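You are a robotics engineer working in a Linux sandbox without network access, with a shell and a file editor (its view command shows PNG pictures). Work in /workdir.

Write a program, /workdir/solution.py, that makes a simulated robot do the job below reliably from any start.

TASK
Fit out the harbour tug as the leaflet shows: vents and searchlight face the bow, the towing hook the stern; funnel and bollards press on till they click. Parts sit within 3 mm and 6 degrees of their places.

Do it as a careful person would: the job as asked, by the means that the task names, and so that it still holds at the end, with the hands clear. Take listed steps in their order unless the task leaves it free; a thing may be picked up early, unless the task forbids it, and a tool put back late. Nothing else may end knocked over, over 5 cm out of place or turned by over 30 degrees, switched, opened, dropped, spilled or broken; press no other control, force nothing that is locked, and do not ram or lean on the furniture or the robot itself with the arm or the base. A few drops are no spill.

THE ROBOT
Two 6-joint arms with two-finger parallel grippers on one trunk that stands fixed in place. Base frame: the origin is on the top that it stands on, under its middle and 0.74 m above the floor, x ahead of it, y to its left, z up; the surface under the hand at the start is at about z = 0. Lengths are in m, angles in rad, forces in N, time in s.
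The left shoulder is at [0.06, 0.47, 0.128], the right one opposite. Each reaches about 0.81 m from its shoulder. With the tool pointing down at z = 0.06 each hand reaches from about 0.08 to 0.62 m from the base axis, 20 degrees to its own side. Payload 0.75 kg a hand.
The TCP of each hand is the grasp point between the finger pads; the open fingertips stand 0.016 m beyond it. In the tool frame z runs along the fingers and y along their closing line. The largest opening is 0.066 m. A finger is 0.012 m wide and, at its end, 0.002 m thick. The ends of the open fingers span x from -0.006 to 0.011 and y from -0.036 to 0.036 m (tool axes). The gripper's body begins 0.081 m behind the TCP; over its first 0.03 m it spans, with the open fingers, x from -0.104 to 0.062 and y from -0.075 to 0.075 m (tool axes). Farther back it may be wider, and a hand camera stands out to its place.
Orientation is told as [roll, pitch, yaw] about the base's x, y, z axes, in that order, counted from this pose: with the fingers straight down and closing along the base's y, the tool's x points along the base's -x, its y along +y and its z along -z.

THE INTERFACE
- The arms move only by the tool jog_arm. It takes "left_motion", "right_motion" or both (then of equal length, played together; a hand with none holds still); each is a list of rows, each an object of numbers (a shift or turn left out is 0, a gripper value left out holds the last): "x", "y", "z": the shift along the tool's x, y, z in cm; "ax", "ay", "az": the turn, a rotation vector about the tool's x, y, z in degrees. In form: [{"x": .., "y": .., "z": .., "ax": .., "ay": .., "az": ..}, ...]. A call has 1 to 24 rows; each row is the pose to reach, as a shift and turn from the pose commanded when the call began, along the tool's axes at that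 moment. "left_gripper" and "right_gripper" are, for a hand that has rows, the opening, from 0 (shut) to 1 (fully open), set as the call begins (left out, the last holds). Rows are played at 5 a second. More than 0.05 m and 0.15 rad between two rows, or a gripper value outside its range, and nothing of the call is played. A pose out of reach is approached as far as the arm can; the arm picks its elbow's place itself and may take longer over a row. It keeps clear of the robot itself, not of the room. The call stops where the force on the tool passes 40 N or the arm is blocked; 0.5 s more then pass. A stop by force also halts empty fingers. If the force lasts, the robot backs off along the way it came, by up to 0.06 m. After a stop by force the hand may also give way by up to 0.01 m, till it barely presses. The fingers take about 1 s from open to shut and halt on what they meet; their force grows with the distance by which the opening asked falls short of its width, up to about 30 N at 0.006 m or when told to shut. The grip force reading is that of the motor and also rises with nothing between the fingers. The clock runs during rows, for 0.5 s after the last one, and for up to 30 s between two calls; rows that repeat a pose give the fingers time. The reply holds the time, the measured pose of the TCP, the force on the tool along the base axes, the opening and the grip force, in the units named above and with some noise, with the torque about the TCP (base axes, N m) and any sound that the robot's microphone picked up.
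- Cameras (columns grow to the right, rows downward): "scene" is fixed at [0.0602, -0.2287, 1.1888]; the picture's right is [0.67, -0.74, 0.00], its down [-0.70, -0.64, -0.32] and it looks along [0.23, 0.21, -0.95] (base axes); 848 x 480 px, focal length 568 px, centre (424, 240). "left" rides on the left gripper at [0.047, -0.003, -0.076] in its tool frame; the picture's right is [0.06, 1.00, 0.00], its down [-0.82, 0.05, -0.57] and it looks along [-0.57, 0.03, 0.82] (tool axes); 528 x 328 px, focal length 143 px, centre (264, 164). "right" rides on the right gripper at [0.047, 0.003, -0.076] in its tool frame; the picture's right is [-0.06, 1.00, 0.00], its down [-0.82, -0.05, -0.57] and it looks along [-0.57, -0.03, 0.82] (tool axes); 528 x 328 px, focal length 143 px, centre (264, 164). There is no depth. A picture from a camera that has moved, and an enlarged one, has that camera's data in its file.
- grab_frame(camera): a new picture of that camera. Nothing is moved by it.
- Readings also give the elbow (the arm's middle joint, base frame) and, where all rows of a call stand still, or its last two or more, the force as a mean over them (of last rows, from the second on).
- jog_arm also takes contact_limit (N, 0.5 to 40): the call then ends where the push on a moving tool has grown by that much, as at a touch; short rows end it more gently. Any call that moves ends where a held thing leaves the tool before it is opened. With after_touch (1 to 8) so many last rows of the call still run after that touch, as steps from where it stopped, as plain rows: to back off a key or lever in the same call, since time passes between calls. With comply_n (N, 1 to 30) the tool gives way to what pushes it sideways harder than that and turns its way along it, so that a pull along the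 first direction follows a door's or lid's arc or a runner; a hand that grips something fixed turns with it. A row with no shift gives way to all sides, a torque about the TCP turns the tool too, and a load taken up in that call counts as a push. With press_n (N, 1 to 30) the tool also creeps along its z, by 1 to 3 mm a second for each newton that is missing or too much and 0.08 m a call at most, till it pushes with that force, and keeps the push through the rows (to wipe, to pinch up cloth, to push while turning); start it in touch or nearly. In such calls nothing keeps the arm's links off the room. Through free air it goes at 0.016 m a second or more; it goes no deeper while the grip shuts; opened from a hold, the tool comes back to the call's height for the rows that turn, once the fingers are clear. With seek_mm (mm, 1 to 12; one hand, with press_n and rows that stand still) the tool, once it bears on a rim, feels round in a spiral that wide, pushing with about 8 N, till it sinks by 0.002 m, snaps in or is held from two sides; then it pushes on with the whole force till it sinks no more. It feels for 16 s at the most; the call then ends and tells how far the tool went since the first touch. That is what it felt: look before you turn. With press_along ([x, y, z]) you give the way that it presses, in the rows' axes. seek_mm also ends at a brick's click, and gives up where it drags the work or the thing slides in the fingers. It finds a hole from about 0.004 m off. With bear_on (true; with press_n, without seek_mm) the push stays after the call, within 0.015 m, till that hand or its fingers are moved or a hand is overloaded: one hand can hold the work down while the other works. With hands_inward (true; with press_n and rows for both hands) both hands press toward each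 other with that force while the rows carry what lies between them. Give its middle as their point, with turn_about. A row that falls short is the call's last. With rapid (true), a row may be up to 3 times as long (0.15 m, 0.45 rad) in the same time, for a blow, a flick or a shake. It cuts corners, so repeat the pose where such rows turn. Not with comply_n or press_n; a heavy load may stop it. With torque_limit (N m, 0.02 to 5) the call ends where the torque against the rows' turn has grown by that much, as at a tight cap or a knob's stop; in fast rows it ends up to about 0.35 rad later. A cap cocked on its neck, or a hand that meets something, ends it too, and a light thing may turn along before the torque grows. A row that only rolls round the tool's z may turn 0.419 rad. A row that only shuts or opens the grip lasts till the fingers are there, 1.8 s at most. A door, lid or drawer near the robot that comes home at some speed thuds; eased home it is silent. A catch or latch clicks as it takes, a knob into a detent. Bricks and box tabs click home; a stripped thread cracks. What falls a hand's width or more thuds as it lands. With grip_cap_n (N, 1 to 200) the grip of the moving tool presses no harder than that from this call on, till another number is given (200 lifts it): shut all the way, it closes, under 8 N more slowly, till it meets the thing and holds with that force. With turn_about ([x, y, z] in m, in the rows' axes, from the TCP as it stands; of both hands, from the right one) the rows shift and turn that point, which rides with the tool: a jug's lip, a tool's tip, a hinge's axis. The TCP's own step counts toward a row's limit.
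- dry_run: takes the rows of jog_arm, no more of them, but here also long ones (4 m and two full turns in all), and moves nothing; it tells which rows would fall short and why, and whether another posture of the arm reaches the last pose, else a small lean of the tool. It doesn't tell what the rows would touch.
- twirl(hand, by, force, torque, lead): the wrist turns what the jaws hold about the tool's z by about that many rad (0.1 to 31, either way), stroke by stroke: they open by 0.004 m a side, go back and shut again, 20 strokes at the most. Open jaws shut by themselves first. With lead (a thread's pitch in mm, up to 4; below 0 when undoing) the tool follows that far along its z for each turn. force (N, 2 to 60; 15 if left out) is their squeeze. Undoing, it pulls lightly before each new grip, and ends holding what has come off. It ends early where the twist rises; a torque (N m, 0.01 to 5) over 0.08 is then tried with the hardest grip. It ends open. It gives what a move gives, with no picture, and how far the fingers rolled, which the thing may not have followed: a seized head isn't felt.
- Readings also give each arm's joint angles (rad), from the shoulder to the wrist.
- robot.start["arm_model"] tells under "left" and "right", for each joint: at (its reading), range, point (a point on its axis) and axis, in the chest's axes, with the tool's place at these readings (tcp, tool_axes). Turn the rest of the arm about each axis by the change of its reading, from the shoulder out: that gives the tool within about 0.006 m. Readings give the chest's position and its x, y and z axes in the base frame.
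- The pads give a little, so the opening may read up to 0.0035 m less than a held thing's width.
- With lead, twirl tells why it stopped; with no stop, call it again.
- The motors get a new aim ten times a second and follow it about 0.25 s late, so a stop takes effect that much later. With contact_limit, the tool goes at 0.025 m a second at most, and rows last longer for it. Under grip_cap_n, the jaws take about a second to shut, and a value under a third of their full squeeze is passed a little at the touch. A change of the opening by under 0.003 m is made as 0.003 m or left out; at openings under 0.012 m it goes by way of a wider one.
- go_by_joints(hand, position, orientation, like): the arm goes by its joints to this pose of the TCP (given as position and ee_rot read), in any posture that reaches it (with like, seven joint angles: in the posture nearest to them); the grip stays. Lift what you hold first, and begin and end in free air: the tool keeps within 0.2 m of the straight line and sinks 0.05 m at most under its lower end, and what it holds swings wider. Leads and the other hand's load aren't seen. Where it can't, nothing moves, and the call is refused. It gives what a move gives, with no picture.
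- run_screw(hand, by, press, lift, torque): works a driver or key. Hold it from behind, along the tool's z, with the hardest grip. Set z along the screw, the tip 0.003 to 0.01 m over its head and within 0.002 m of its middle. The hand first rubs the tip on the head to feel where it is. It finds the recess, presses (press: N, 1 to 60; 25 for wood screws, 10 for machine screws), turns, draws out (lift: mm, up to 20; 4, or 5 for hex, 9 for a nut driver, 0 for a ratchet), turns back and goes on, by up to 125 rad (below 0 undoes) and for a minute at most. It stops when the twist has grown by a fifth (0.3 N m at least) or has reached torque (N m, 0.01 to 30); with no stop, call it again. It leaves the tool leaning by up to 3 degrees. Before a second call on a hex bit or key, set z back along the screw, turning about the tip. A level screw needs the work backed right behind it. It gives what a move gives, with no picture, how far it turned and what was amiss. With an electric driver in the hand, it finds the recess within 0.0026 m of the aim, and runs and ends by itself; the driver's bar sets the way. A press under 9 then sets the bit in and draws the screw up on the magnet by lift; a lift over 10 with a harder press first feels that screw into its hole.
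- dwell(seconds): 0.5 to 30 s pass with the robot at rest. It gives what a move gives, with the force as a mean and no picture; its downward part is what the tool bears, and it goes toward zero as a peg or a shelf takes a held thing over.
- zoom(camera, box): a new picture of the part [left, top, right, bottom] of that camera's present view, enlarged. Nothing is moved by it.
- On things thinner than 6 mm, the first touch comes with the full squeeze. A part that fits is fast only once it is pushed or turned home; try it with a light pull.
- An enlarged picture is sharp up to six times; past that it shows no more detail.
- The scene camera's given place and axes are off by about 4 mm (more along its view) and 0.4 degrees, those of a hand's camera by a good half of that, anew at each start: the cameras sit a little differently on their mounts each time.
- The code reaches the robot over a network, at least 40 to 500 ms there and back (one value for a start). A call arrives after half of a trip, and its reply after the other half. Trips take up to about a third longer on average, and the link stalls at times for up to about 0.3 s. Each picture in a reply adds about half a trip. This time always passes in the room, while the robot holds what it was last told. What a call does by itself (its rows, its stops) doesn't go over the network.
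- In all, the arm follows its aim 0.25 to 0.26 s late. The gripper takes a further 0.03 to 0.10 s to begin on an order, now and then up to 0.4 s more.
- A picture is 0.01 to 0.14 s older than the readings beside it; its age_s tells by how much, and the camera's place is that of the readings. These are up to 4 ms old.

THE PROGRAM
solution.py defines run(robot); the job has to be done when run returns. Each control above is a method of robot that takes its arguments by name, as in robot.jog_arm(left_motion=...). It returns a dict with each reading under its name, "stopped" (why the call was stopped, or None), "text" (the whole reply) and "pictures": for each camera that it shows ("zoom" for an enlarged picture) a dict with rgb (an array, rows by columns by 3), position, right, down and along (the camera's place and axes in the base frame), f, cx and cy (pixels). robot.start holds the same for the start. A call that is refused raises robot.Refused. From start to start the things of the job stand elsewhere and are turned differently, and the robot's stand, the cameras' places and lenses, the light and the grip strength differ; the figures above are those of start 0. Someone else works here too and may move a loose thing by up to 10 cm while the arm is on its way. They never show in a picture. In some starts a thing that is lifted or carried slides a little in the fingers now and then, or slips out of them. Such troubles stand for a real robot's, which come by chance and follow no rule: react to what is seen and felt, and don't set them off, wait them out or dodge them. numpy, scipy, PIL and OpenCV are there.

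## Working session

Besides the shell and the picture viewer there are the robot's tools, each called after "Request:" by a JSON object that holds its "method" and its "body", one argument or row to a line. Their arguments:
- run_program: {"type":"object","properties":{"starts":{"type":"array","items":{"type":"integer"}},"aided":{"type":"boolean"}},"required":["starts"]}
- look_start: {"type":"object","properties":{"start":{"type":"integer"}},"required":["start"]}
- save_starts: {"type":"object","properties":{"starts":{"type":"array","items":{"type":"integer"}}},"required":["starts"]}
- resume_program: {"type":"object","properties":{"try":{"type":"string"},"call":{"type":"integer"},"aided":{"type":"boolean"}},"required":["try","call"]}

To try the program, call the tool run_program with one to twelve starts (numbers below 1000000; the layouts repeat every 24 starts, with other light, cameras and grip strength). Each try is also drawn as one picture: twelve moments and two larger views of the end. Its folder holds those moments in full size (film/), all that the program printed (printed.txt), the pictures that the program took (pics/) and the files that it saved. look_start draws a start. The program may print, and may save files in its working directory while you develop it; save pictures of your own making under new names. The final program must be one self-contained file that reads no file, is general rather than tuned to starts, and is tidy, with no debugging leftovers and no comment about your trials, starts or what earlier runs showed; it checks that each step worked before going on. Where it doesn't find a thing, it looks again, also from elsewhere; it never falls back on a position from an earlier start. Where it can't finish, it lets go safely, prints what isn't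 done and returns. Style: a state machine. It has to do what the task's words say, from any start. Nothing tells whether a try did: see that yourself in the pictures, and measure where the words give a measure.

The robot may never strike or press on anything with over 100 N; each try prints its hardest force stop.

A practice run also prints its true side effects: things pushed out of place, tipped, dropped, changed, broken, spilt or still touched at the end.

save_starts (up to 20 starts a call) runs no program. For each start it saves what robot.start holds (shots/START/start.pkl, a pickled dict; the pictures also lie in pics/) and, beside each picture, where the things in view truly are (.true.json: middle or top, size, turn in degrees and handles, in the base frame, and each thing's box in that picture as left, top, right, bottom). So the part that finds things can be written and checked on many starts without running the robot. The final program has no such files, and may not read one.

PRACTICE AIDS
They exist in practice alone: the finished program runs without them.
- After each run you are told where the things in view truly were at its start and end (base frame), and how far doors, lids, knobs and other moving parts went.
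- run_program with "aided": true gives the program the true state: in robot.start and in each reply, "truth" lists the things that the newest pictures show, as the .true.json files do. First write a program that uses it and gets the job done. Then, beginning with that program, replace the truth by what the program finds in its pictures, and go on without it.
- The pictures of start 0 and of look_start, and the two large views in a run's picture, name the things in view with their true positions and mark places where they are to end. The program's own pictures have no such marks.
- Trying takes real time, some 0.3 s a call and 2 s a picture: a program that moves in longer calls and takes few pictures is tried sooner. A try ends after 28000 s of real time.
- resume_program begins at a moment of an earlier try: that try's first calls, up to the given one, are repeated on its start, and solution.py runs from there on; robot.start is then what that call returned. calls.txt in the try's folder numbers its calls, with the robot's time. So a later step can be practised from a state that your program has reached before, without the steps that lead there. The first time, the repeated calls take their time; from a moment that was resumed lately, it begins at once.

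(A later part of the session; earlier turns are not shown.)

```bash
cd /workdir; cat src/g_site.py src/h_moves.py; cat dev/log.py dev/rE.py dev/mk.sh dev/lg.sh
```

```text
# ---------------------------------------------------------------- what stands where


def hand_points():
    """Points on the hand with shut fingers, the room that each needs, and the finger (+1, -1) that it rides on."""
    sets = [(np.r_[solid.skin(15 * MM)[0], solid.corners], 6 * MM, 0) for solid in HAND_BODY]
    for k, solid in enumerate(finger_solids(0.0)):
        pitch, room = ((3.2, 0.0), (6.0, 1.0), (11.0, 3.0))[k % 3]
        rim = np.linspace(solid.rings[0], np.roll(solid.rings[0], 1, 0), 4).reshape(-1, 3)
        sets.append((np.r_[solid.skin(pitch * MM)[0], rim], room * MM, 1 if k < 3 else -1))
    return [np.concatenate(column) for column in zip(*[
        (points, np.full(len(points), room), np.full(len(points), side)) for points, room, side in sets])]


HAND_POINTS, HAND_ROOM, HAND_SIDES = hand_points()
HAND_CORNERS = np.concatenate([solid.corners for solid in HAND_BODY[:3]])
HAND_MARKS = np.unique(cKDTree(HAND_POINTS).query(
    [share * corner + (1 - share) * other for solid in HAND_BODY[:3] + finger_solids(0.0)
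     for corner, other in zip(*solid.rings) for share in (0, 0.5, 1)])[1])


def hand_at(opening):
    return HAND_POINTS + np.outer(HAND_SIDES, [0, opening / 2, 0])


def arm_solids(arm, q, opening):
    places, axes, tool = arm.chain.links(q)
    placed = [(solid, tool) for solid in HAND_BODY + finger_solids(opening)]
    for start, end in (places[1:3], places[2:4]):
        along = unit(end - start)
        placed.append((LINK, frame(start, np.c_[np.cross(axes[1], along), axes[1], along])))
    return placed


def off_the_feet(points):
    """How far points are from the zones round the arms' feet into which the robot doesn't take its hands."""
    radial = np.hypot(points[:, 0] - 0.06, np.abs(points[:, 1]) - 0.47) - 0.105
    return np.hypot(np.maximum(radial, 0), np.maximum(points[:, 2] - 0.075, 0)) - 0.014


def carried(poses, points):
    """Points of a moving frame at each of its poses, in one list."""
    return (points @ np.swapaxes(poses[:, :3, :3], 1, 2) + poses[:, None, :3, 3]).reshape(-1, 3)


class Thing:
    """A part of the kit; its pose is in the base frame, and cov is the doubt about it in its own."""

    def __init__(self, kind, pose, cov):
        self.kind, self.model, self.pose, self.cov = kind, kind.model, pose, cov
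        self.slot, self.holder, self.grip = None, None, None
        self.sure, self.shown, self.eyes = False, 1.0, []
        self.moves, self.vetted = 0, False

    def fallen(self):
        return abs(self.pose[2, 2] - self.kind.usual[0][2, 2]) > 0.2

    def aboard(self):
        return self.middle()[2] > self.model.size.max() / 2 + 0.02

    def middle(self):
        return apply(self.pose, self.model.centre)

    def corners(self):
        return apply(self.pose, self.model.box)

    def skin(self):
        return apply(self.pose, self.model.points[::5])


class Site:
    """All that is known to stand on the table."""

    def __init__(self, rig):
        self.rig, self.things, self.greys = rig, [], {}
        self.hull_start = self.leaflet = None
        self.standing, self.slots, self.unseen = standing_things(), kit_slots(), np.zeros((0, 3))

    def loose(self, kind=None):
        return [thing for thing in self.things if not thing.slot and not thing.holder and kind in (None, thing.kind)]

    def slots_for(self, kind):
        return [slot for slot in self.slots if slot.kind is kind and not slot.thing]

    def wanted(self):
        """The kinds of part that are still to be fitted."""
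        return list(dict.fromkeys(slot.kind for slot in self.slots if not slot.thing))

    def missing(self):
        return [kind for kind in self.wanted() if len(self.loose(kind)) < len(self.slots_for(kind))]

    def occupied(self, fit, but=()):
        """Whether a fitted part would stand inside something known."""
        model = fit.kind.model
        return (Cover(self.solids(but)).distance(apply(fit.pose, model.points - 2 * MM * model.normals), MM) < -MM).mean() > 0.2

    def add(self, thing):
        """Lists a part, in place of one that was only glimpsed if that makes too many."""
        glimpsed = [old for old in self.loose(thing.kind) if old.shown < 0.6]
        if glimpsed and thing.kind not in self.missing():
            self.things.remove(min(glimpsed, key=lambda old: old.shown))
        self.things.append(thing)

    def place_of(self, slot):
        bearer = slot.bearer
        ground = self.hull() if not bearer else bearer.thing.pose if bearer.thing else self.place_of(bearer)
        return ground @ slot.place

    def fit_into(self, slot, thing):
        thing.slot, slot.thing, thing.holder, thing.eyes = slot, thing, None, []
        thing.pose, thing.cov = self.place_of(slot), level_doubt(self.place_of(slot), 0.45, 0.3, 0.3, 0.6)

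    def hull(self):
        return self.hull_start @ from_twist(self.rig.errors.of("hull"))

    def solids(self, but=(), until=None):
        """Everything that stands about, except the things or models named, or will once a slot's turn has come."""
        placed = list(self.standing)
        for slot in self.slots[:self.slots.index(until) if until else 0]:
            if not slot.thing:
                placed += slot.kind.model.placed(self.place_of(slot))
        if self.hull_start is not None and HULL not in but:
            placed += HULL.placed(self.hull())
        if self.leaflet is not None and LEAFLET not in but:
            placed += LEAFLET.placed(self.leaflet)
        for thing in self.things:
            if thing not in but and not thing.holder:
                placed += thing.model.placed(thing.pose)
        return placed

    def blockers(self, shot, but=()):
        """What may block the sight in a picture, except the things or models named."""
        blockers = self.solids(but)
        for arm, posture in shot.postures.items():
            blockers += arm_solids(arm, *posture)
        if shot.arm:
            tool, load = shot.tool(), shot.arm.load
            blockers += [(solid, tool) for solid in finger_solids(shot.opening)]
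            if load and load not in but:
                blockers += load.model.placed(tool @ load.grip)
        return blockers

    def view(self, shot, but=()):
        return shot.view.put(shot.pose(), self.blockers(shot, but))

    def find_hull(self, shot):
        """Looks for the planked deck all over the table."""
        view = self.view(shot, [HULL])
        x, y = np.meshgrid(np.arange(0, 0.7, 0.004), np.arange(-0.5, 0.5, 0.004), indexing="ij")
        at = view.project(np.stack([x, y, np.full_like(x, DECK * MM)], -1)).astype(np.float32)
        plan = cv2.remap(view.image, at, None, cv2.INTER_LINEAR) + 1
        tint = np.log(plan / np.median(plan[plan.min(2) > 2], 0))
        warm = ((tint[..., 0] - tint[..., 2] > 0.35) & (tint[..., 0] > 0)).astype(np.uint8)
        _, labels, stats, _ = cv2.connectedComponentsWithStats(cv2.morphologyEx(warm, cv2.MORPH_OPEN, np.ones((3, 3))))
        fits = []
        for label in np.argsort(-stats[1:, cv2.CC_STAT_AREA])[:3] + 1:
            patch = np.c_[x[labels == label], y[labels == label]]
            keel = np.linalg.eigh(np.cov(patch.T))[1][:, 1]
            fits += [locate(HULL, view, frame([*patch.mean(0), 0], rot_z(heading(way))),
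                            spread([15, 15, 1], [0.1, 0.1, 4]), 3) for way in (keel, -keel)]
        best = max(fits, key=lambda fit: fit.support, default=None)
        if best and best.support > 0.55:
            self.hull_start = frame([*best.pose[:2, 3], 0], rot_z(heading(best.pose[:3, 0])))
            self.learn_from_hull(shot)
        return self.hull_start is not None

    def find_leaflet(self, shot):
        view = self.view(shot, [LEAFLET])
        fits = []
        for x in np.arange(0.45, 0.7, 0.06):
            for y in np.arange(-0.3, 0.31, 0.1):
                for yaw in (-0.2, 0.0, 0.2):
                    T = frame([x, y, 0], rot_z(yaw))
                    fits += guesses(LEAFLET, view, T, spread([15, 24, 0.1], [0.01, 0.01, 2.6]), 1500, 1)[0]
        fits = [locate(LEAFLET, view, T, spread([10, 10, 3], [0.3, 0.5, 1.5]), 3, 1500)
                for _, T in sorted(fits, key=lambda found: -found[0])[:8]]
        best = max(fits, key=lambda fit: fit.support * min(fit.count, 150) ** 0.5, default=None)
        if best and best.support > 0.6:
            self.leaflet = frame([*best.pose[:2, 3], 0], rot_z(heading(best.pose[:3, 0])))

    def fitted(self):
        return [slot for slot in self.slots if slot.thing]

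    def learn_from_hull(self, shot):
        """Corrects the estimate of the robot's errors by where a picture shows the hull, and gives that pose."""
        errors, T = self.rig.errors, self.hull()
        reach = shot.reach(T)
        reach[:, Errors.BLOCKS["hull"]] = np.eye(6)
        doubt = reach @ errors.cov @ reach.T + shot.wobble(T)
        fit = locate(HULL, self.view(shot, [HULL]), T, doubt)
        if fit.support > 0.55 and fit.count > 60:
            shown = inverse(shot.pose()) @ fit.pose
            errors.learn(reach, doubt, to_twist(inverse(T) @ fit.pose), fit.cov)
            for thing in self.things:
                if thing.slot:
                    thing.pose = self.hull() @ inverse(T) @ thing.pose
            return shot.pose() @ shown
        return None

    def learn_from_fingers(self, shot):
        """Corrects the estimate of a camera's mount by where its picture shows the fingers."""
        errors, T = self.rig.errors, shot.tool()
        reach = np.zeros((6, len(errors.values)))
        reach[:, Errors.BLOCKS[shot.camera]][:, -6:] = -adjoint(shot.arm.lens())
        doubt = reach @ errors.cov @ reach.T + spread(0.3, 0.1)
        fit = locate(finger_model(shot.opening), shot.view.put(shot.pose()), T, doubt)
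        if fit.support > 0.5:
            errors.learn(reach, doubt, to_twist(inverse(T) @ fit.pose), fit.cov)
        return fit


class Room:
    """Tells how much room an arm has among the things that stand about; a load is a model with its grip."""

    def __init__(self, solids):
        self.cover = Cover(solids)

    def for_points(self, points, most=0.02, floor=True):
        distance = self.cover.distance(points, most)
        return np.minimum(distance, points[:, 2] + 1.2 * MM) if floor else distance

    def for_hand(self, tools, opening, most=0.012, floor=True):
        """The least room for the hand at each of the tool's poses."""
        points, shape = carried(tools, hand_at(opening)), (len(tools), len(HAND_ROOM))
        room = self.for_points(points, most + HAND_ROOM.max(), floor).reshape(shape) - HAND_ROOM
        return np.minimum(room, off_the_feet(points).reshape(shape)).min(1, initial=most)

    def roughly_for_hand(self, tools, openings):
        """The same from a few points on the hand only, with an opening for each pose."""
        points = carried(tools, HAND_POINTS[HAND_MARKS]).reshape(len(tools), len(HAND_MARKS), 3)
        points += np.outer(openings / 2, HAND_SIDES[HAND_MARKS])[..., None] * tools[:, None, :3, 1]
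        points, shape = points.reshape(-1, 3), points.shape[:2]
        room = self.for_points(points, 0.012).reshape(shape) - HAND_ROOM[HAND_MARKS]
        return np.minimum(room, off_the_feet(points).reshape(shape)).min(1)

    def for_load(self, poses, model, most=0.012, floor=True):
        return self.for_points(carried(poses, model.points[::3]), most, floor).reshape(len(poses), -1).min(1)

    def for_links(self, arm, path, most=0.012):
        """The least room that the forearm and the upper arm have, and that they leave the hand, at each posture."""
        places, _, tools = arm.chain.links(path)
        upper, fore = np.linspace(places[:, 1], places[:, 2], 11), np.linspace(places[:, 2], places[:, 3], 11)
        points = np.r_[upper[6:], fore]
        room = self.for_points(points.reshape(-1, 3), most + 0.04).reshape(len(points), -1).min(0) - 0.04
        hand = carried(tools, HAND_CORNERS).reshape(len(path), -1, 1, 3)
        for link, radius in ((upper, 0.045), (fore[:-1], 0.028)):
            room = np.minimum(room, np.linalg.norm(hand - link.swapaxes(0, 1)[:, None], axis=-1).min((1, 2)) - radius)
        return room

    def along(self, arm, path, opening, load=None, most=0.012):
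        """The least room for the arm and its load at each posture."""
        tools = arm.chain.pose(path)
        room = np.minimum(self.for_hand(tools, opening, most), self.for_links(arm, path, most))
        return np.minimum(room, self.for_load(tools @ load[1], load[0], most)) if load else room


class Router:
    """Finds ways for an arm that keep the wanted room, or gain it on leaving the postures at their ends."""

    def __init__(self, room, arm, ends, opening, load, wanted):
        self.room, self.arm, self.ends, self.hand, self.wanted = room, arm, np.array(ends), (opening, load, wanted), wanted
        self.rooms, self.places = room.along(arm, self.ends, *self.hand), arm.chain.pose(self.ends)[:, :3, 3]

    def leg(self, a, b):
        """Joint angles along the direct way between two postures, or None if it isn't free."""
        path = np.linspace(a, b, int(np.abs(b - a) @ [25, 25, 18, 9, 9, 5]) + 2)
        away = np.linalg.norm(self.arm.chain.pose(path)[:, None, :3, 3] - self.places, axis=2)
        needed = np.minimum((self.rooms + 10 * self.wanted * away).min(1), self.wanted) - 2 * MM
        return path if a is b or (self.room.along(self.arm, path, *self.hand) > needed).all() else None

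    def ways_up(self, q, height):
        for drawn_in in (0.0, None, 0.7):
            path = self.leg(q, self.arm.chain.raised(q, height, drawn_in))
            if path is not None:
                yield path

    def route(self):
        """Joint angles of a way that arches over what lies between the two ends, or None."""
        start, end = self.ends
        if np.linalg.norm(self.places[0, :2] - self.places[1, :2]) < 0.08 and self.leg(start, end) is not None:
            return self.leg(start, end)[1:]
        for height in (0.13, 0.17, 0.21, 0.25, 0.3, 0.36):
            for up, down in itertools.product(self.ways_up(start, height), self.ways_up(end, height)):
                across = self.leg(up[-1], down[-1])
                if across is not None:
                    return np.r_[up[1:], across[1:], down[-2::-1]]
        return None

# ---------------------------------------------------------------- getting about and looking

SIGHT = unit([-0.2, 0.0, 1.0])
CLEAR_OF_FINGERS = (np.array([264, 93]), 0.57)


def tool_at(position, yaw, pitch=0.0):
    return frame(position, rot_z(yaw) @ rot_y(pitch) @ DOWNWARD)


def parked(arm):
    return arm.chain.solve(tool_at([0.25, np.sign(arm.chain.base[1, 3]) * 0.5, 0.35], 0))[0]


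def effort(start, ends):
    """Roughly the seconds that the way from one posture to others takes."""
    return (np.abs(ends - start) * [2.5, 2.5, 2.0, 1.4, 1.4, 1.4]).max(-1)


def route(site, arm, posture, opening=None):
    room, load = Room(site.solids()), arm.load and (arm.load.model, arm.load.grip)
    for wanted in (0.02, 0.012, 0.006, 0.003):
        path = Router(room, arm, (arm.joints(), posture), max(opening or 0, arm.opening()), load, wanted).route()
        if path is not None:
            return path
    return None


def travel(site, arm, posture, opening=None):
    """Takes an arm through free air to a posture, with the other arm out of its way."""
    for other in site.rig.arms.values():
        if other is not arm and not np.array_equal(posture, parked(arm)):
            park(site, other)
    path = route(site, arm, posture, opening)
    if path is None:
        raise Trouble("there is no free way")
    stopped = arm.follow(path, opening=opening)
    if stopped:
        raise Trouble(stopped)


def park(site, arm):
    if np.abs(arm.joints() - parked(arm)).max() > 0.2:
        travel(site, arm, parked(arm))
    if arm.aim_guessed:
        arm.take_up()


def viewpoints(site, arm, eye, target, spins=np.arange(12) * np.pi / 6):
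    """The postures that hold the camera at the eye with the target in view, the nearest first."""
    def basis(sight):
        across = unit(np.cross(sight, [1, 0.01, 0]))
        return np.c_[np.cross(across, sight), across, sight]
    axes = basis(unit(target - eye)) @ spin(2, spins) @ basis(SIGHT).T
    postures, slack = arm.chain.solve(frames(eye - axes @ arm.lens()[:3, 3], axes))
    postures = postures[slack > 0.02]
    if len(postures):
        postures = postures[Room(site.solids()).along(arm, postures, FULL_OPENING, None, 0.02) > 0.015]
    return postures[np.argsort(effort(arm.joints(), postures))]


def calibrate(site, arm):
    """Looks at the hull in several postures, which shows how the arm's readings are off."""
    site.learn_from_fingers(site.rig.zoom(arm.side, np.array([264, 160]), 0.45))
    end = np.sign(apply(inverse(site.hull()), arm.chain.base[:3, 3])[0])
    for along, twist, pitch, distance in ((0.15, 0, 0, 0.22), (0.1, 2.2, 0.3, 0.19), (0.05, 0.6, -0.3, 0.21),
                                          (0.12, -1.8, 0.2, 0.18)):
        target = apply(site.hull(), [end * along, 0, DECK * MM])
        tool = tool_at(target, heading(target - arm.chain.base[:3, 3]) + end * twist, pitch)
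        posture, slack = arm.chain.solve(tool @ frame(-arm.lens()[:3, 3] - distance * SIGHT))
        if slack > 0:
            travel(site, arm, posture)
            site.learn_from_hull(site.rig.zoom(arm.side, *CLEAR_OF_FINGERS))


# ---- development logging
import pickle,os,time,traceback
exec(open('/workdir/dev/ck.py').read())
np.set_printoptions(precision=1,suppress=True,linewidth=200)
LOGF=open('log.txt','w'); T0=time.time(); G={}; MOVES=[]; EVENTS=[]
def log(*a): print(f"{G['rig'].reading['time'] if 'rig' in G else 0:6.1f}",*a,file=LOGF,flush=True)
def event(*a): EVENTS.append(f"{G['rig'].reading['time']:.0f}s "+' '.join(map(str,a))); log('EVENT',*a)
def tw(A,B): return to_twist(inverse(A)@B)*np.r_[[1e3]*3,[1/DEG]*3]
def btw(A,B): return np.r_[(B[:3,3]-A[:3,3])*1e3,Rotation.from_matrix(B[:3,:3]@A[:3,:3].T).as_rotvec()/DEG]
def wrapf(name,after,holder=None):
    f=getattr(holder,name) if holder else globals()[name]
    def g(*a,**k):
        r=f(*a,**k); after(r,*a,**k); return r
    setattr(holder,name,g) if holder else globals().__setitem__(name,g)
def _shot(r,s,rig,camera,picture):
    G['n']=n=s.n=G.get('n',0)+1; site=G['site']; job=G['job']
    os.makedirs('d',exist_ok=True); d=dict(picture); d['rgb']=cv2.imencode('.jpg',picture['rgb'],[cv2.IMWRITE_JPEG_QUALITY,97])[1]
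    d.update(cam=camera,est=s.pose(),tool=s.tool() if s.arm else None,opening=s.opening if s.arm else None,hull=site.hull() if site.hull_start is not None else None,leaflet=site.leaflet,
      arms=[(a.side,p) for a,p in s.postures.items()],doubt0=s.reach(np.eye(4))@rig.errors.cov@s.reach(np.eye(4)).T,state=G.get('state'),slot=site.slots.index(job.slot) if job.slot else None,seat=job.seat,
      things=[(t.kind.name,t.pose,t.cov,site.slots.index(t.slot) if t.slot else None,t.grip if t.holder else None,t is job.thing) for t in site.things])
    pickle.dump(d,open(f"d/{n:03d}_{G.get('state')}.pkl",'wb'))
wrapf('__init__',_shot,Shot)
def _call(r,s,control,**k):
    G['calls']=G.get('calls',0)+1
    if r.get('stopped'): log('   STOP',control,r['stopped'])
    for l in r.get('text','').split('\n'):
        if l.startswith('heard') or l and not l.startswith(('time','left','right','chest','stop')) and control not in('zoom','grab_frame'):
            log('   TEXT',l)
            if 'thud' in l: event('thud in',G.get('state'),G['job'].thing.kind.name if G['job'].thing else '')
wrapf('call',_call,Rig)
_follow=Arm.follow
def follow(s,path,pace=.04,push=None,*a,**k):
    q0,a0=s.told_joints(),s.motors.solve(s.aim)[0]; r=_follow(s,path,pace,push,*a,**k); P=np.atleast_2d(path)
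    MOVES.append(dict(side=s.side,t=s.rig.reading['time'],q0=q0,a0=a0,path=P-s.rig.errors.of_joints(s,P),q=s.told_joints(),aim=s.motors.solve(s.aim)[0],push=push,pace=pace,stopped=r,state=G.get('state'),load=bool(s.load),force=s.rig.reading[s.side+'_force']))
    if G.get('state') in VERBOSE: log('      move',btw(s.chain.pose(P[-1]),s.pose()),f"push {-push[2]:.0f}" if push is not None else '',s.rig.reading[s.side+'_force'] if push is not None else '')
    return r
Arm.follow=follow; VERBOSE=('pick','insert','set_down','press','shove')
def fs(f): return 'None' if f is None else f'sup{f.support:.2f} n{f.count} tint{f.tinted:.2f} sh{f.shown:.2f} s{f.score:.0f}'
def _confirm(f,s,kind,T,cov):
    if G.get('state') in ('verify','align','press') or G.get('state')=='approach' and T is G['job'].thing.pose: log(f'   #{s.shot.n} confirm',kind.name,fs(f),btw(T,f.pose))
wrapf('confirm',_confirm,Search)
_sg=study_grip
def study_grip(site,arm):
    g=arm.load.grip; f=_sg(site,arm); log(f"   #{G['n']} grip",fs(f),tw(PAD,arm.load.grip@inverse(g)@PAD),'w',round(arm.opening()*1e3,1))
    if f is None: event('grip not seen',arm.load.kind.name,G['n'])
    return f
_lh=Site.learn_from_hull
def lh(s,shot):
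    A=inverse(shot.pose())@s.hull(); r=_lh(s,shot)
    if r is None: log(f'   #{shot.n} hull not fitted')
    elif shot.arm:
        p=frame(shot.tool()[:3,3]); log(f'   #{shot.n} hull surprise',btw(p,r@inverse(shot.pose()@A)@p),'rest',btw(p,r@inverse(s.hull())@p))
    return r
Site.learn_from_hull=lh
wrapf('grasp',lambda r,access,thing,width:(log if r else event)('   grasp',r,thing.kind.name,f'w {access.arm.opening()*1e3:.1f} of {width*1e3:.1f}'))
wrapf('bear_down',lambda r,arm,target,force,*a,**k:log(f'   bear {force} left {r*1e3:.1f}',*(['at',btw(G['job'].seat,arm.pose()@arm.load.grip)] if arm.load else [])))
wrapf('add',lambda r,s,t:log(f"   #{G['n']} found",t.kind.name,(t.middle()*1e3).round(),f'up{t.pose[2,2]:.1f} sh{t.shown:.2f}',t.sure),Site)
wrapf('try_seat',lambda r,site,arm,slot,seat,hunch,force:log('   TRY',arm.load.kind.name,r,G['job'].pecks,btw(seat,arm.pose()@arm.load.grip),f'rise {rise_over(seat,arm.pose()@arm.load.grip,arm.load.model)*1e3:.1f} lean {np.arccos(min(-arm.pose()[2,2],1))/DEG:.0f}'))
wrapf('press_home',lambda r,arm,slot,most:(log if slot.clicked else event)('   click',slot.clicked,slot.kind.name,f'F {arm.pushes_down():.0f}'))
wrapf('hear',lambda r,s,snapped:(log if snapped else event)('   HEAR',snapped,G.get('state')),Job)
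wrapf('study_ground',lambda r,site,arm,slot:log('   ground',btw(site.place_of(slot),r)))
wrapf('study_seated',lambda r,site,shot,thing,seat:(log if r[1] else event)(f'   #{shot.n} seated',r[1],thing.kind.name,fs(r[0]),btw(seat,r[0].pose)))
def acc(m,a): return f"{np.arccos(min(-a.tool[2,2],1))/DEG:.0f}d o{(a.opening-m.width)*1000:.0f} c{a.cost:.1f}{' side' if len(a.loaded)>1 else ''}" if a else '-'
def step(job,state):
    G['state']=state.__name__; m=job.move
    if state.__name__ in CHECK: save_ck(job,state.__name__,f"ck/{G.get('calls',0):04d}_{state.__name__}.pkl")
    log(state.__name__,f"@{G.get('calls',0)}",*([job.thing.kind.name,m.arm.side,f"w{m.width*1e3:.0f} [{acc(m,m.take)} sk{gap(m.take.tool@m.take.grip,m.thing.pose)[1]/DEG:.0f}|{acc(m,m.leave)}]",'seat' if m.target and m.target.seated else 'stage',(job.thing.middle()*1e3).round()] if state.__name__=='approach' else []))
    if state.__name__ in ('look_about','give_up','shove','mend','feel','find_dropped'): event(state.__name__,job.thing.kind.name if job.thing else '')
    return state()
def finish(job):
    pickle.dump(MOVES,open('moves.pkl','wb')); open('events.txt','w').write('\n'.join(EVENTS)+'\n'); print('fitted',sum(bool(s.thing) for s in job.site.slots),'time',job.rig.reading['time'],'real',round(time.time()-T0),'cpu',round(time.process_time()))
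def begin(robot):
    if robot.start['time']>0.5:
        job,G['first'],G['calls']=load_ck(robot,open('/workdir/dev/resume.txt').read().strip())
    else:
        job=Job(robot); G['first']='wake'; os.makedirs('ck',exist_ok=True); pickle.dump(dict(robot.start),open('ck/start.pkl','wb'))
    G.update(job=job,rig=job.rig,site=job.site); return job
CHECK=('choose','align','survey','recover','look_about','verify','search_deck')
def run(robot):
    job=begin(robot); state=getattr(job,G['first']); n=0
    try:
        while state and n<700 and not os.path.exists('/workdir/dev/STOP'):
            n+=1
            try: state=step(job,state)
            except Trouble as t: event('TROUBLE',G['state'],job.thing.kind.name if job.thing else '',t); state=job.recover
    except Exception: log(traceback.format_exc()); print(traceback.format_exc()[-300:])
    finish(job)
#!/bin/bash
# usage: mk.sh script.py  -> solution.py = src + script
cd /workdir; cat src/[a-y]_*.py "$@" > solution.py
#!/bin/bash
# lg.sh RUN_startK from to : compact log between two times
awk -v a=$2 -v b=$3 '$1+0>=a && $1+0<=b' runs/$1/log.txt | grep -v -E "${4:-      move| found |hull surprise| inspect @|(carry|align|insert|verify|choose|pick) @}" | cut -c1-${W:-150}
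```

```bash
cd /workdir; cat dev/off.py dev/h1.py dev/h2.py dev/h3.py dev/lib.py; ls dev; ls runs | tr '\n' ' '
```

```text
# offline stand-ins for Site / Shot from saved pictures
from refit import *
import time
SLOTS=kit_slots(); KINDS=list(dict.fromkeys(s.kind for s in SLOTS)); KIND={k.name:k for k in KINDS}
KIND['tug searchlight']=KIND['searchlight']; KIND['deck bollard']=KIND['bollard']
class FakeRobot:
    def __init__(s,st): s.start=st
RIG=Rig(FakeRobot(load("/workdir/shots/0/start.pkl")),print)
class OShot:
    def __init__(s,f):
        s.d=d=load(f) if isinstance(f,str) else f; s.name=f; s.camera=d['cam']; s.view=View(d); s.arm=RIG.arms.get(s.camera); s.opening=d['opening']
        s.postures={RIG.arms[h]:p for h,p in d['arms']}
    def tool(s): return s.d['tool']
    def pose(s): return s.d['est']
    def doubt(s,T): A=adjoint(inverse(T)); return A@s.d['doubt0']@A.T+Shot.wobble(s,T)
def osite(d):
    site=Site(RIG); site.hull_start=d['hull']; site.leaflet=d['leaflet']; return site
G={}; exec(open('/workdir/dev/ck.py').read())
Job.g=Job.hear
def ck(run,n=None):
    fs=sorted(glob.glob(f'/workdir/runs/{run}*/ck/[0-9]*.pkl')); f=fs[-1] if n is None else [f for f in fs if int(os.path.basename(f)[:4])==n][-1]
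    return load_ck(None,f)[0]
# hard parts in all layouts
from pv2 import *
from multiprocessing import Pool
def first(i):
    run=f'025_start{24+i}' if i<12 else f'026_start{i}'
    return load_ck(None,sorted(glob.glob(f'/workdir/runs/{run}/ck/*_choose.pkl'))[0])[0]
def one(i):
    site=first(i).site; arms=list(site.rig.arms.values()); out=[]
    for t in site.loose():
        if t.kind.name and Cover(site.solids(site.things)).distance(t.skin(),.08).min()>.05 and min(np.linalg.norm((t.middle()-a.chain.base[:3,3])[:2]) for a in arms)<.6: continue
        room=Room(site.solids(site.things)); c=least_cost(arms,source_of(arms,room,t))
        if c>4:
            st=source_of(arms,room,t); w=workable(arms,st,1); d=''
            if w: a=st.family_access(w[0][1],w[0][2]); d=f"{w[0][1].side[0]} w{t.kind.widths[w[0][2]]*1e3:.0f} lean{np.arccos(-a.tool[2,2])/DEG:.0f} sk{gap(a.tool@a.grip,t.pose)[1]/DEG:.0f}"
            loc=apply(inverse(site.hull()),t.middle())*1e3
            out.append(f"{i} {t.kind.name} c{c:.1f} {d} at {(t.middle()[:2]*1e3).round()} hull {loc[:2].round()}")
    return out
if __name__=='__main__':
    for o in Pool(6).map(one,range(24)):
        for l in o: print(l)
# best achievable room per pinch and skew, dense
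from h1 import *
CASES=[(3,'lifeboat',(89,340)),(18,'lifeboat',(57,334)),(23,'lifeboat',(455,165)),(19,'lifeboat',(495,-9)),(13,'bollard',(449,-23)),(14,'bollard',(460,18)),(22,'bollard',(466,-42)),(9,'bollard',(463,30)),(12,'drive motor',(467,0)),(1,'towing post',(496,-15)),(23,'towing post',(461,89))]
def case(c):
    site=first(c[0]).site; return site,min(site.loose(),key=lambda t:np.linalg.norm(t.middle()[:2]*1e3-c[2]))
if __name__=='__main__':
  for c in CASES:
    site,t=case(c); arms=list(site.rig.arms.values()); room=Room(site.solids(site.things)); k=t.kind
    P={'lifeboat':pinch(1,25.3,[[0,0,20.5]])+pinch(0,56,[[0,0,22]]),'bollard':[p for p in shaft(12,[10],depth=3.)]+pinch(2,22,[[0,0,11]],1,3.),'drive motor':pinch(1,21,[[x,0,17.4] for x in (0,-9,9)],depth=3.5)+pinch(0,30,[[0,0,19]]),'towing post':pinch(1,14,[[0,0,20],[0,0,25]])+pinch(0,14,[[0,0,8],[0,0,25]])}[k.name]
    K=Kind('x',k.model,1,P); print(c)
    for w in np.unique(K.widths):
        row=[]
        for roll,twist in ((0,0),(0,20),(0,35),(11,20),(22,20),(33,20),(22,35)):
            A=np.array([(r,tt) for r in np.linspace(-roll,roll,1+2*int(roll/5.5)) for tt in np.linspace(-twist,twist,1+2*int(twist/6.6))])*DEG
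            S=PAD@frames(np.zeros(3),spin(0,A[:,0])@spin(2,A[:,1]))@inverse(PAD); tools=(t.pose@K.grasps[K.widths==w][:,None]@S).reshape(-1,4,4); best=-99
            for a in arms:
                ok=np.isfinite(strain(a,tools))
                if ok.any(): best=max(best,room.roughly_for_hand(tools[ok],np.full(ok.sum(),min(w+8*MM,.066))).max()*1e3)
            row.append(f'r{roll}t{twist}:{best:5.1f}')
        print(f'   w{w*1e3:.0f}',*row)
import re,glob,sys
rows=[]
for f in sorted(sum((glob.glob(f'/workdir/runs/{r}_*/log.txt') for r in sys.argv[2:]),[])):
    cur=None
    for l in open(f):
        m=re.search(r'approach @\d+ (.*) (left|right) w(\d+) \[(\d+)d o(-?\d+) c([\d.]+)( side)? sk(\d+)',l)
        if m: cur=m; out=None
        if cur and 'grasp' in l:
            out=[f.split('/')[-2][:3]+'/'+f.split('/')[-2][9:],cur[1].split()[-1],'w'+cur[3],'lean'+cur[4],'o'+cur[5],'sk'+cur[8],float(cur[6]),'True' in l,'']; rows.append(out); cur=None
        elif not cur and rows and ' grip ' in l and rows[-1][-1]=='' and out is rows[-1]:
            v=[float(x) for x in re.search(r'\[(.*)\]',l)[1].split()]; rows[-1][-1]=f'd{sum(x*x for x in v[:3])**.5:.0f}mm/{sum(x*x for x in v[3:])**.5:.0f}d'
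for r in sorted(rows,key=lambda r:-r[6]):
    if r[6]>float(sys.argv[1]) or not r[7]: print(*r)
import glob,pickle,os,sys
exec(''.join(open(f).read() for f in sorted(glob.glob('/workdir/src/[a-y]_*.py'))))
np.set_printoptions(precision=4,suppress=True,linewidth=170)
sys.path.insert(0,'/workdir/dev')
from sheet import sheet
def load(f):
    d=pickle.load(open(f,'rb'))
    if isinstance(d,dict) and 'rgb' in d and np.ndim(d['rgb'])<3: d['rgb']=cv2.imdecode(d['rgb'],1)
    return d
def overlay(view,items,S=2,step=4,crop=None):
    im=cv2.resize(view.rgb[...,::-1],None,fx=S,fy=S,interpolation=cv2.INTER_CUBIC).copy(); ats=[]
    for k,(m,T) in enumerate(items):
        tr=view.outline(m,T,step); ats.append(tr.at)
        for a,w in zip(tr.at,tr.weight):
            p=(a+.5)*S-.5
            cv2.circle(im,(int(p[0]*16),int(p[1]*16)),10,[(0,255,0),(255,0,255),(255,255,0)][k%3] if w>=1 else (255,128,0),-1,cv2.LINE_AA,4)
    if crop and len(ats[0]):
        c=((ats[0].min(0)+ats[0].max(0))/2*S).astype(int); im=cv2.getRectSubPix(im,crop,(float(c[0]),float(c[1])))
    return im
T7.pkl
b1.py
b2.py
base0.py
bundle.py
c1.py
ck.py
col.pkl
common.py
crop.py
e1.py
ed.py
f0.py
f1.py
g1.py
gr.py
h0.py
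h1.pkl
h1.py
h2.pkl
h2.py
h3.py
h4.pkl
h4.py
h5.py
hard.py
hullp.py
i1.py
i2.py
i3.py
i4.py
j1.py
j2.py
j3.py
j4.py
j5.py
j6.py
j7.py
k0.py
k1.py
k2.py
k3.py
k4.py
kinds0.py
l1.py
lg.sh
lib.py
log.py
m1.py
m2.py
m3.py
m4.py
m5.py
mk.sh
mos.py
mos7.pkl
n1.py
n2.py
n3.py
names.py
off.py
p1.py
p2.py
partsp.py
plan_view.py
pp.pkl
pv2.py
q1.py
q2.py
q3.py
q4.py
rA.py
rB.py
rC.py
rD.py
rE.py
rF.py
rG.py
rS.py
rail.npy
refit.py
refit2.py
resume.txt
s1.py
s2.py
s3.py
s4.py
s5.py
s6.py
sheet.py
show.py
t.py
tmp_things.py
tr.py
v1.py
v2.py
v3.py
v4.py
v5.py
v6.py
x0.py
002_start0 003_start0 004_start7 005_start11 006_start7 007_start0 008_start1 008_start3 009_start1 010_start1 010_start5 010_start6 010_start8 011_start5 012_start10 012_start2 012_start4 012_start5 013_start6 014_start0 014_start5 014_start8 015_start8 016_start0 016_start5 016_start8 017_start8 018_start8 019_start8 020_start8 021_start1 021_start10 021_start11 021_start2 021_start3 021_start4 021_start6 021_start7 021_start9 022_start0 022_start3 022_start4 023_start0 023_start3 024_start0 024_start1 024_start10 024_start11 024_start2 024_start3 024_start4 024_start5 024_start6 024_start7 024_start8 024_start9 025_start24 025_start25 025_start26 025_start27 025_start28 025_start29 025_start30 025_start31 025_start32 025_start33 025_start34 025_start35 026_start12 026_start13 026_start14 026_start15 026_start16 026_start17 026_start18 026_start19 026_start20 026_start21 026_start22 026_start23 
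```

```bash
cd /workdir; grep -n -i "mast" runs/026_start21/log.txt | cut -c1-170 | head -40; cat runs/026_start21/events.txt; echo; grep -n -i "searchlight" runs/026_start18/log.txt | cut -c1-170 | head -40
```

```text
30:  44.4    #24 found mast [544.  66.  65.] up1.0 sh0.11 False
32:  44.4    #26 found mast [527.  75.  65.] up1.0 sh1.00 False
947: 994.9 approach @734 mast left w7 [15d o14 c0.8 sk0|15d o14 c0.3] stage [527.  75.  65.]
948:1007.2    #252 confirm mast sup0.72 n161 tint0.70 sh1.00 s198 [ 1.   0.7  0.1 -0.1  0.1 -2.4]
954:1015.2 EVENT    grasp False mast w 0.0 of 6.8
957:1018.4 EVENT look_about mast
958:1018.4    #255 found mast [582.  33.  17.] up0.1 sh0.69 False
961:1025.0    #257 found mast [586.  48.  17.] up0.1 sh0.61 False
963:1026.7    #259 found mast [579.  36.  17.] up0.1 sh0.67 True
967:1026.7 approach @755 mast left w18 [18d o17 c6.2 side sk23|15d o14 c0.3] stage [579.  36.  17.]
968:1046.4    #260 confirm mast sup0.47 n119 tint0.66 sh0.70 s44 [-0.3 -2.   0.1  0.  -0.1 -5.5]
970:1046.4 EVENT look_about mast
973:1051.3    #264 found mast [585.  37.  17.] up0.1 sh0.68 False
975:1056.9    #269 found mast [585.  48.  17.] up0.1 sh0.61 True
980:1056.9 EVENT shove mast
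985:1092.6 EVENT shove mast
993:1129.3 EVENT look_about mast
994:1129.3    #273 found mast [559.  69.   5.] up-0.1 sh0.99 True
999:1129.3 approach @782 mast left w18 [12d o15 c7.6 sk11|5d o14 c0.1] stage [559.  69.   5.]
1000:1134.7    #274 confirm mast sup0.82 n150 tint0.79 sh0.73 s185 [-0.3 -0.1  1.2 -0.3  0.1 -0. ]
1001:1134.7 approach @784 mast left w18 [12d o15 c5.9 sk11|5d o14 c0.1] stage [559.  69.   6.]
1002:1135.9    #275 confirm mast sup0.85 n150 tint0.82 sh0.66 s187 [-0.1 -0.2  0.9 -0.3 -0.  -0. ]
1003:1135.9 approach @786 mast left w18 [12d o15 c5.9 sk11|5d o14 c0.1] stage [559.  69.   8.]
1004:1137.2    #276 confirm mast sup0.86 n150 tint0.79 sh0.73 s195 [-0.   0.   0.5 -0.1 -0.  -0. ]
1010:1145.2    grasp True mast w 17.4 of 18.0
1026:1163.7 approach @806 mast right w7 [33d o14 c2.6 sk0|60d o14 c2.8] seat [190.  60.   7.]
1027:1177.2    #280 confirm mast sup0.77 n183 tint0.80 sh0.91 s310 [-4.1  3.5 -0.7 -0.3 -0.4  0.1]
1032:1183.9    grasp True mast w 5.7 of 6.8
1048:1200.5    TRY mast False 1 [-1.6 -0.8 10.4  1.7  0.8  0.5] rise 10.9 lean 60
1063:1207.4    TRY mast True 2 [-0.2  0.9 -3.3  1.   0.  -0.1] rise -3.2 lean 56
1070:1212.1    #289 seated True mast sup0.66 n248 tint0.51 sh0.88 s172 [-0.2 -0.4  0.2  0.2  0.1 -0. ]
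1142:1248.5 EVENT    #317 seated False mast sup0.65 n212 tint0.66 sh0.98 s190 [-1.2 -0.1 -1.   3.7  0.4  0.4]
1146:1250.6 EVENT    #319 seated False mast sup0.52 n292 tint0.89 sh1.00 s185 [-0.9 -0.9 -0.   0.2 -0.  -5.4]
1150:1253.1    #321 seated True mast sup0.61 n230 tint0.66 sh1.00 s149 [-0.3  0.3  0.3  0.2  0.1 -1.3]
1015s    grasp False mast w 0.0 of 6.8
1018s look_about mast
1046s look_about mast
1057s shove mast
1093s shove mast
1129s look_about mast
1248s    #317 seated False mast sup0.65 n212 tint0.66 sh0.98 s190 [-1.2 -0.1 -1.   3.7  0.4  0.4]
1251s    #319 seated False mast sup0.52 n292 tint0.89 sh1.00 s185 [-0.9 -0.9 -0.   0.2 -0.  -5.4]

16:  44.3    #16 found searchlight [221.  11.  13.] up1.0 sh1.00 False
22:  44.3    #18 found searchlight [221.  11.  13.] up1.0 sh1.00 False
36:  44.3    #23 found searchlight [221.  11.  13.] up1.0 sh1.00 False
63:  98.1    #86 found searchlight [222.  12.  13.] up1.0 sh1.00 True
779: 904.1    #283 found searchlight [222.  11.  13.] up1.0 sh0.68 False
960:1083.8 approach @820 searchlight right w15 [15d o14 c0.3 sk0|15d o14 c0.3] seat [222.  11.  13.]
961:1093.3    #329 confirm searchlight sup0.67 n130 tint0.64 sh1.00 s57 [-0.7  0.9  0.1 -0.3 -0.1  1.2]
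966:1101.2    grasp True searchlight w 13.4 of 15.0
980:1114.8    TRY searchlight True 1 [-1.1 -1.2  0.4 -1.2  0.1 -0. ] rise 0.6 lean 17
986:1119.8 EVENT    #336 seated False searchlight sup0.75 n200 tint0.80 sh1.00 s77 [-0.5 -1.2 -2.4  1.1 -2.5  0.1]
990:1128.2 EVENT    #339 seated False searchlight sup0.69 n220 tint0.56 sh0.99 s64 [-2.  -0.3 -0.3  0.8  0.2  0.3]
994:1131.2 EVENT    #342 seated False searchlight sup0.56 n250 tint0.81 sh0.95 s75 [-1.5 -0.8 -0.7  0.8 -0.3  1.8]
996:1131.2 EVENT mend searchlight
1009:1146.9 EVENT    click False searchlight F 24
1015:1151.7    #347 seated True searchlight sup0.67 n183 tint0.62 sh1.00 s57 [-1.1 -0.1 -2.5  3.4 -0.3  0.4]
1112:1232.5 EVENT    #379 seated False searchlight sup0.64 n217 tint0.61 sh0.96 s64 [-0.1 -2.4 -1.1  0.2  0.1 -0.2]
1116:1240.5 EVENT    #382 seated False searchlight sup0.65 n219 tint0.58 sh0.99 s60 [-1.8 -0.1 -0.3  0.7 -0.   0.5]
1120:1243.3 EVENT    #385 seated False searchlight sup0.58 n248 tint0.81 sh0.95 s77 [-1.9 -1.2 -0.7  0.9 -0.4  1.9]
1122:1243.3 EVENT mend searchlight
1135:1259.2 EVENT    click False searchlight F 27
1141:1264.1 EVENT    #390 seated False searchlight sup0.66 n187 tint0.58 sh1.00 s53 [-1.  -0.4 -2.9  3.7 -0.9  0.4]
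1145:1267.0 EVENT    #393 seated False searchlight sup0.65 n225 tint0.64 sh0.97 s67 [-1.7 -1.2 -0.5 -0.   0.  -0.1]
1149:1275.3 EVENT    #396 seated False searchlight sup0.67 n233 tint0.57 sh0.99 s65 [-1.9 -0.6 -0.4  0.8 -0.2  0.3]
1151:1275.3 EVENT mend searchlight
1154:1275.3 approach @961 searchlight right w15 [26d o14 c2.4 sk11|23d o14 c0.5] seat [368. -10. 164.]
1155:1286.4    #397 confirm searchlight sup0.73 n171 tint0.66 sh0.97 s92 [ 0.3  1.1 -0.2 -1.1  0.5  0.2]
1160:1294.1    grasp True searchlight w 13.6 of 15.0
1178:1305.4    TRY searchlight False 1 [-0.7  0.  14.4  0.6 -0.2  0.2] rise 14.5 lean 30
1187:1311.5    TRY searchlight False 2 [ 1.3  0.9  8.7  0.   0.4 -0.8] rise 8.8 lean 30
1196:1317.1    TRY searchlight False 3 [ 1.6  0.  14.1  0.7 -0.4 -0.1] rise 14.2 lean 31
1205:1321.5    TRY searchlight True 4 [-0.2 -1.1 -0.6 -0.9  0.2  0.4] rise -0.5 lean 31
1211:1326.9    #408 seated True searchlight sup0.70 n266 tint0.66 sh0.97 s90 [ 0.3  0.4 -0.7 -0.7  0.1  0.6]
1217:1326.9    #411 seated True searchlight sup0.71 n266 tint0.66 sh0.97 s91 [ 0.3  0.5 -0.7 -0.7  0.1  0.5]
```

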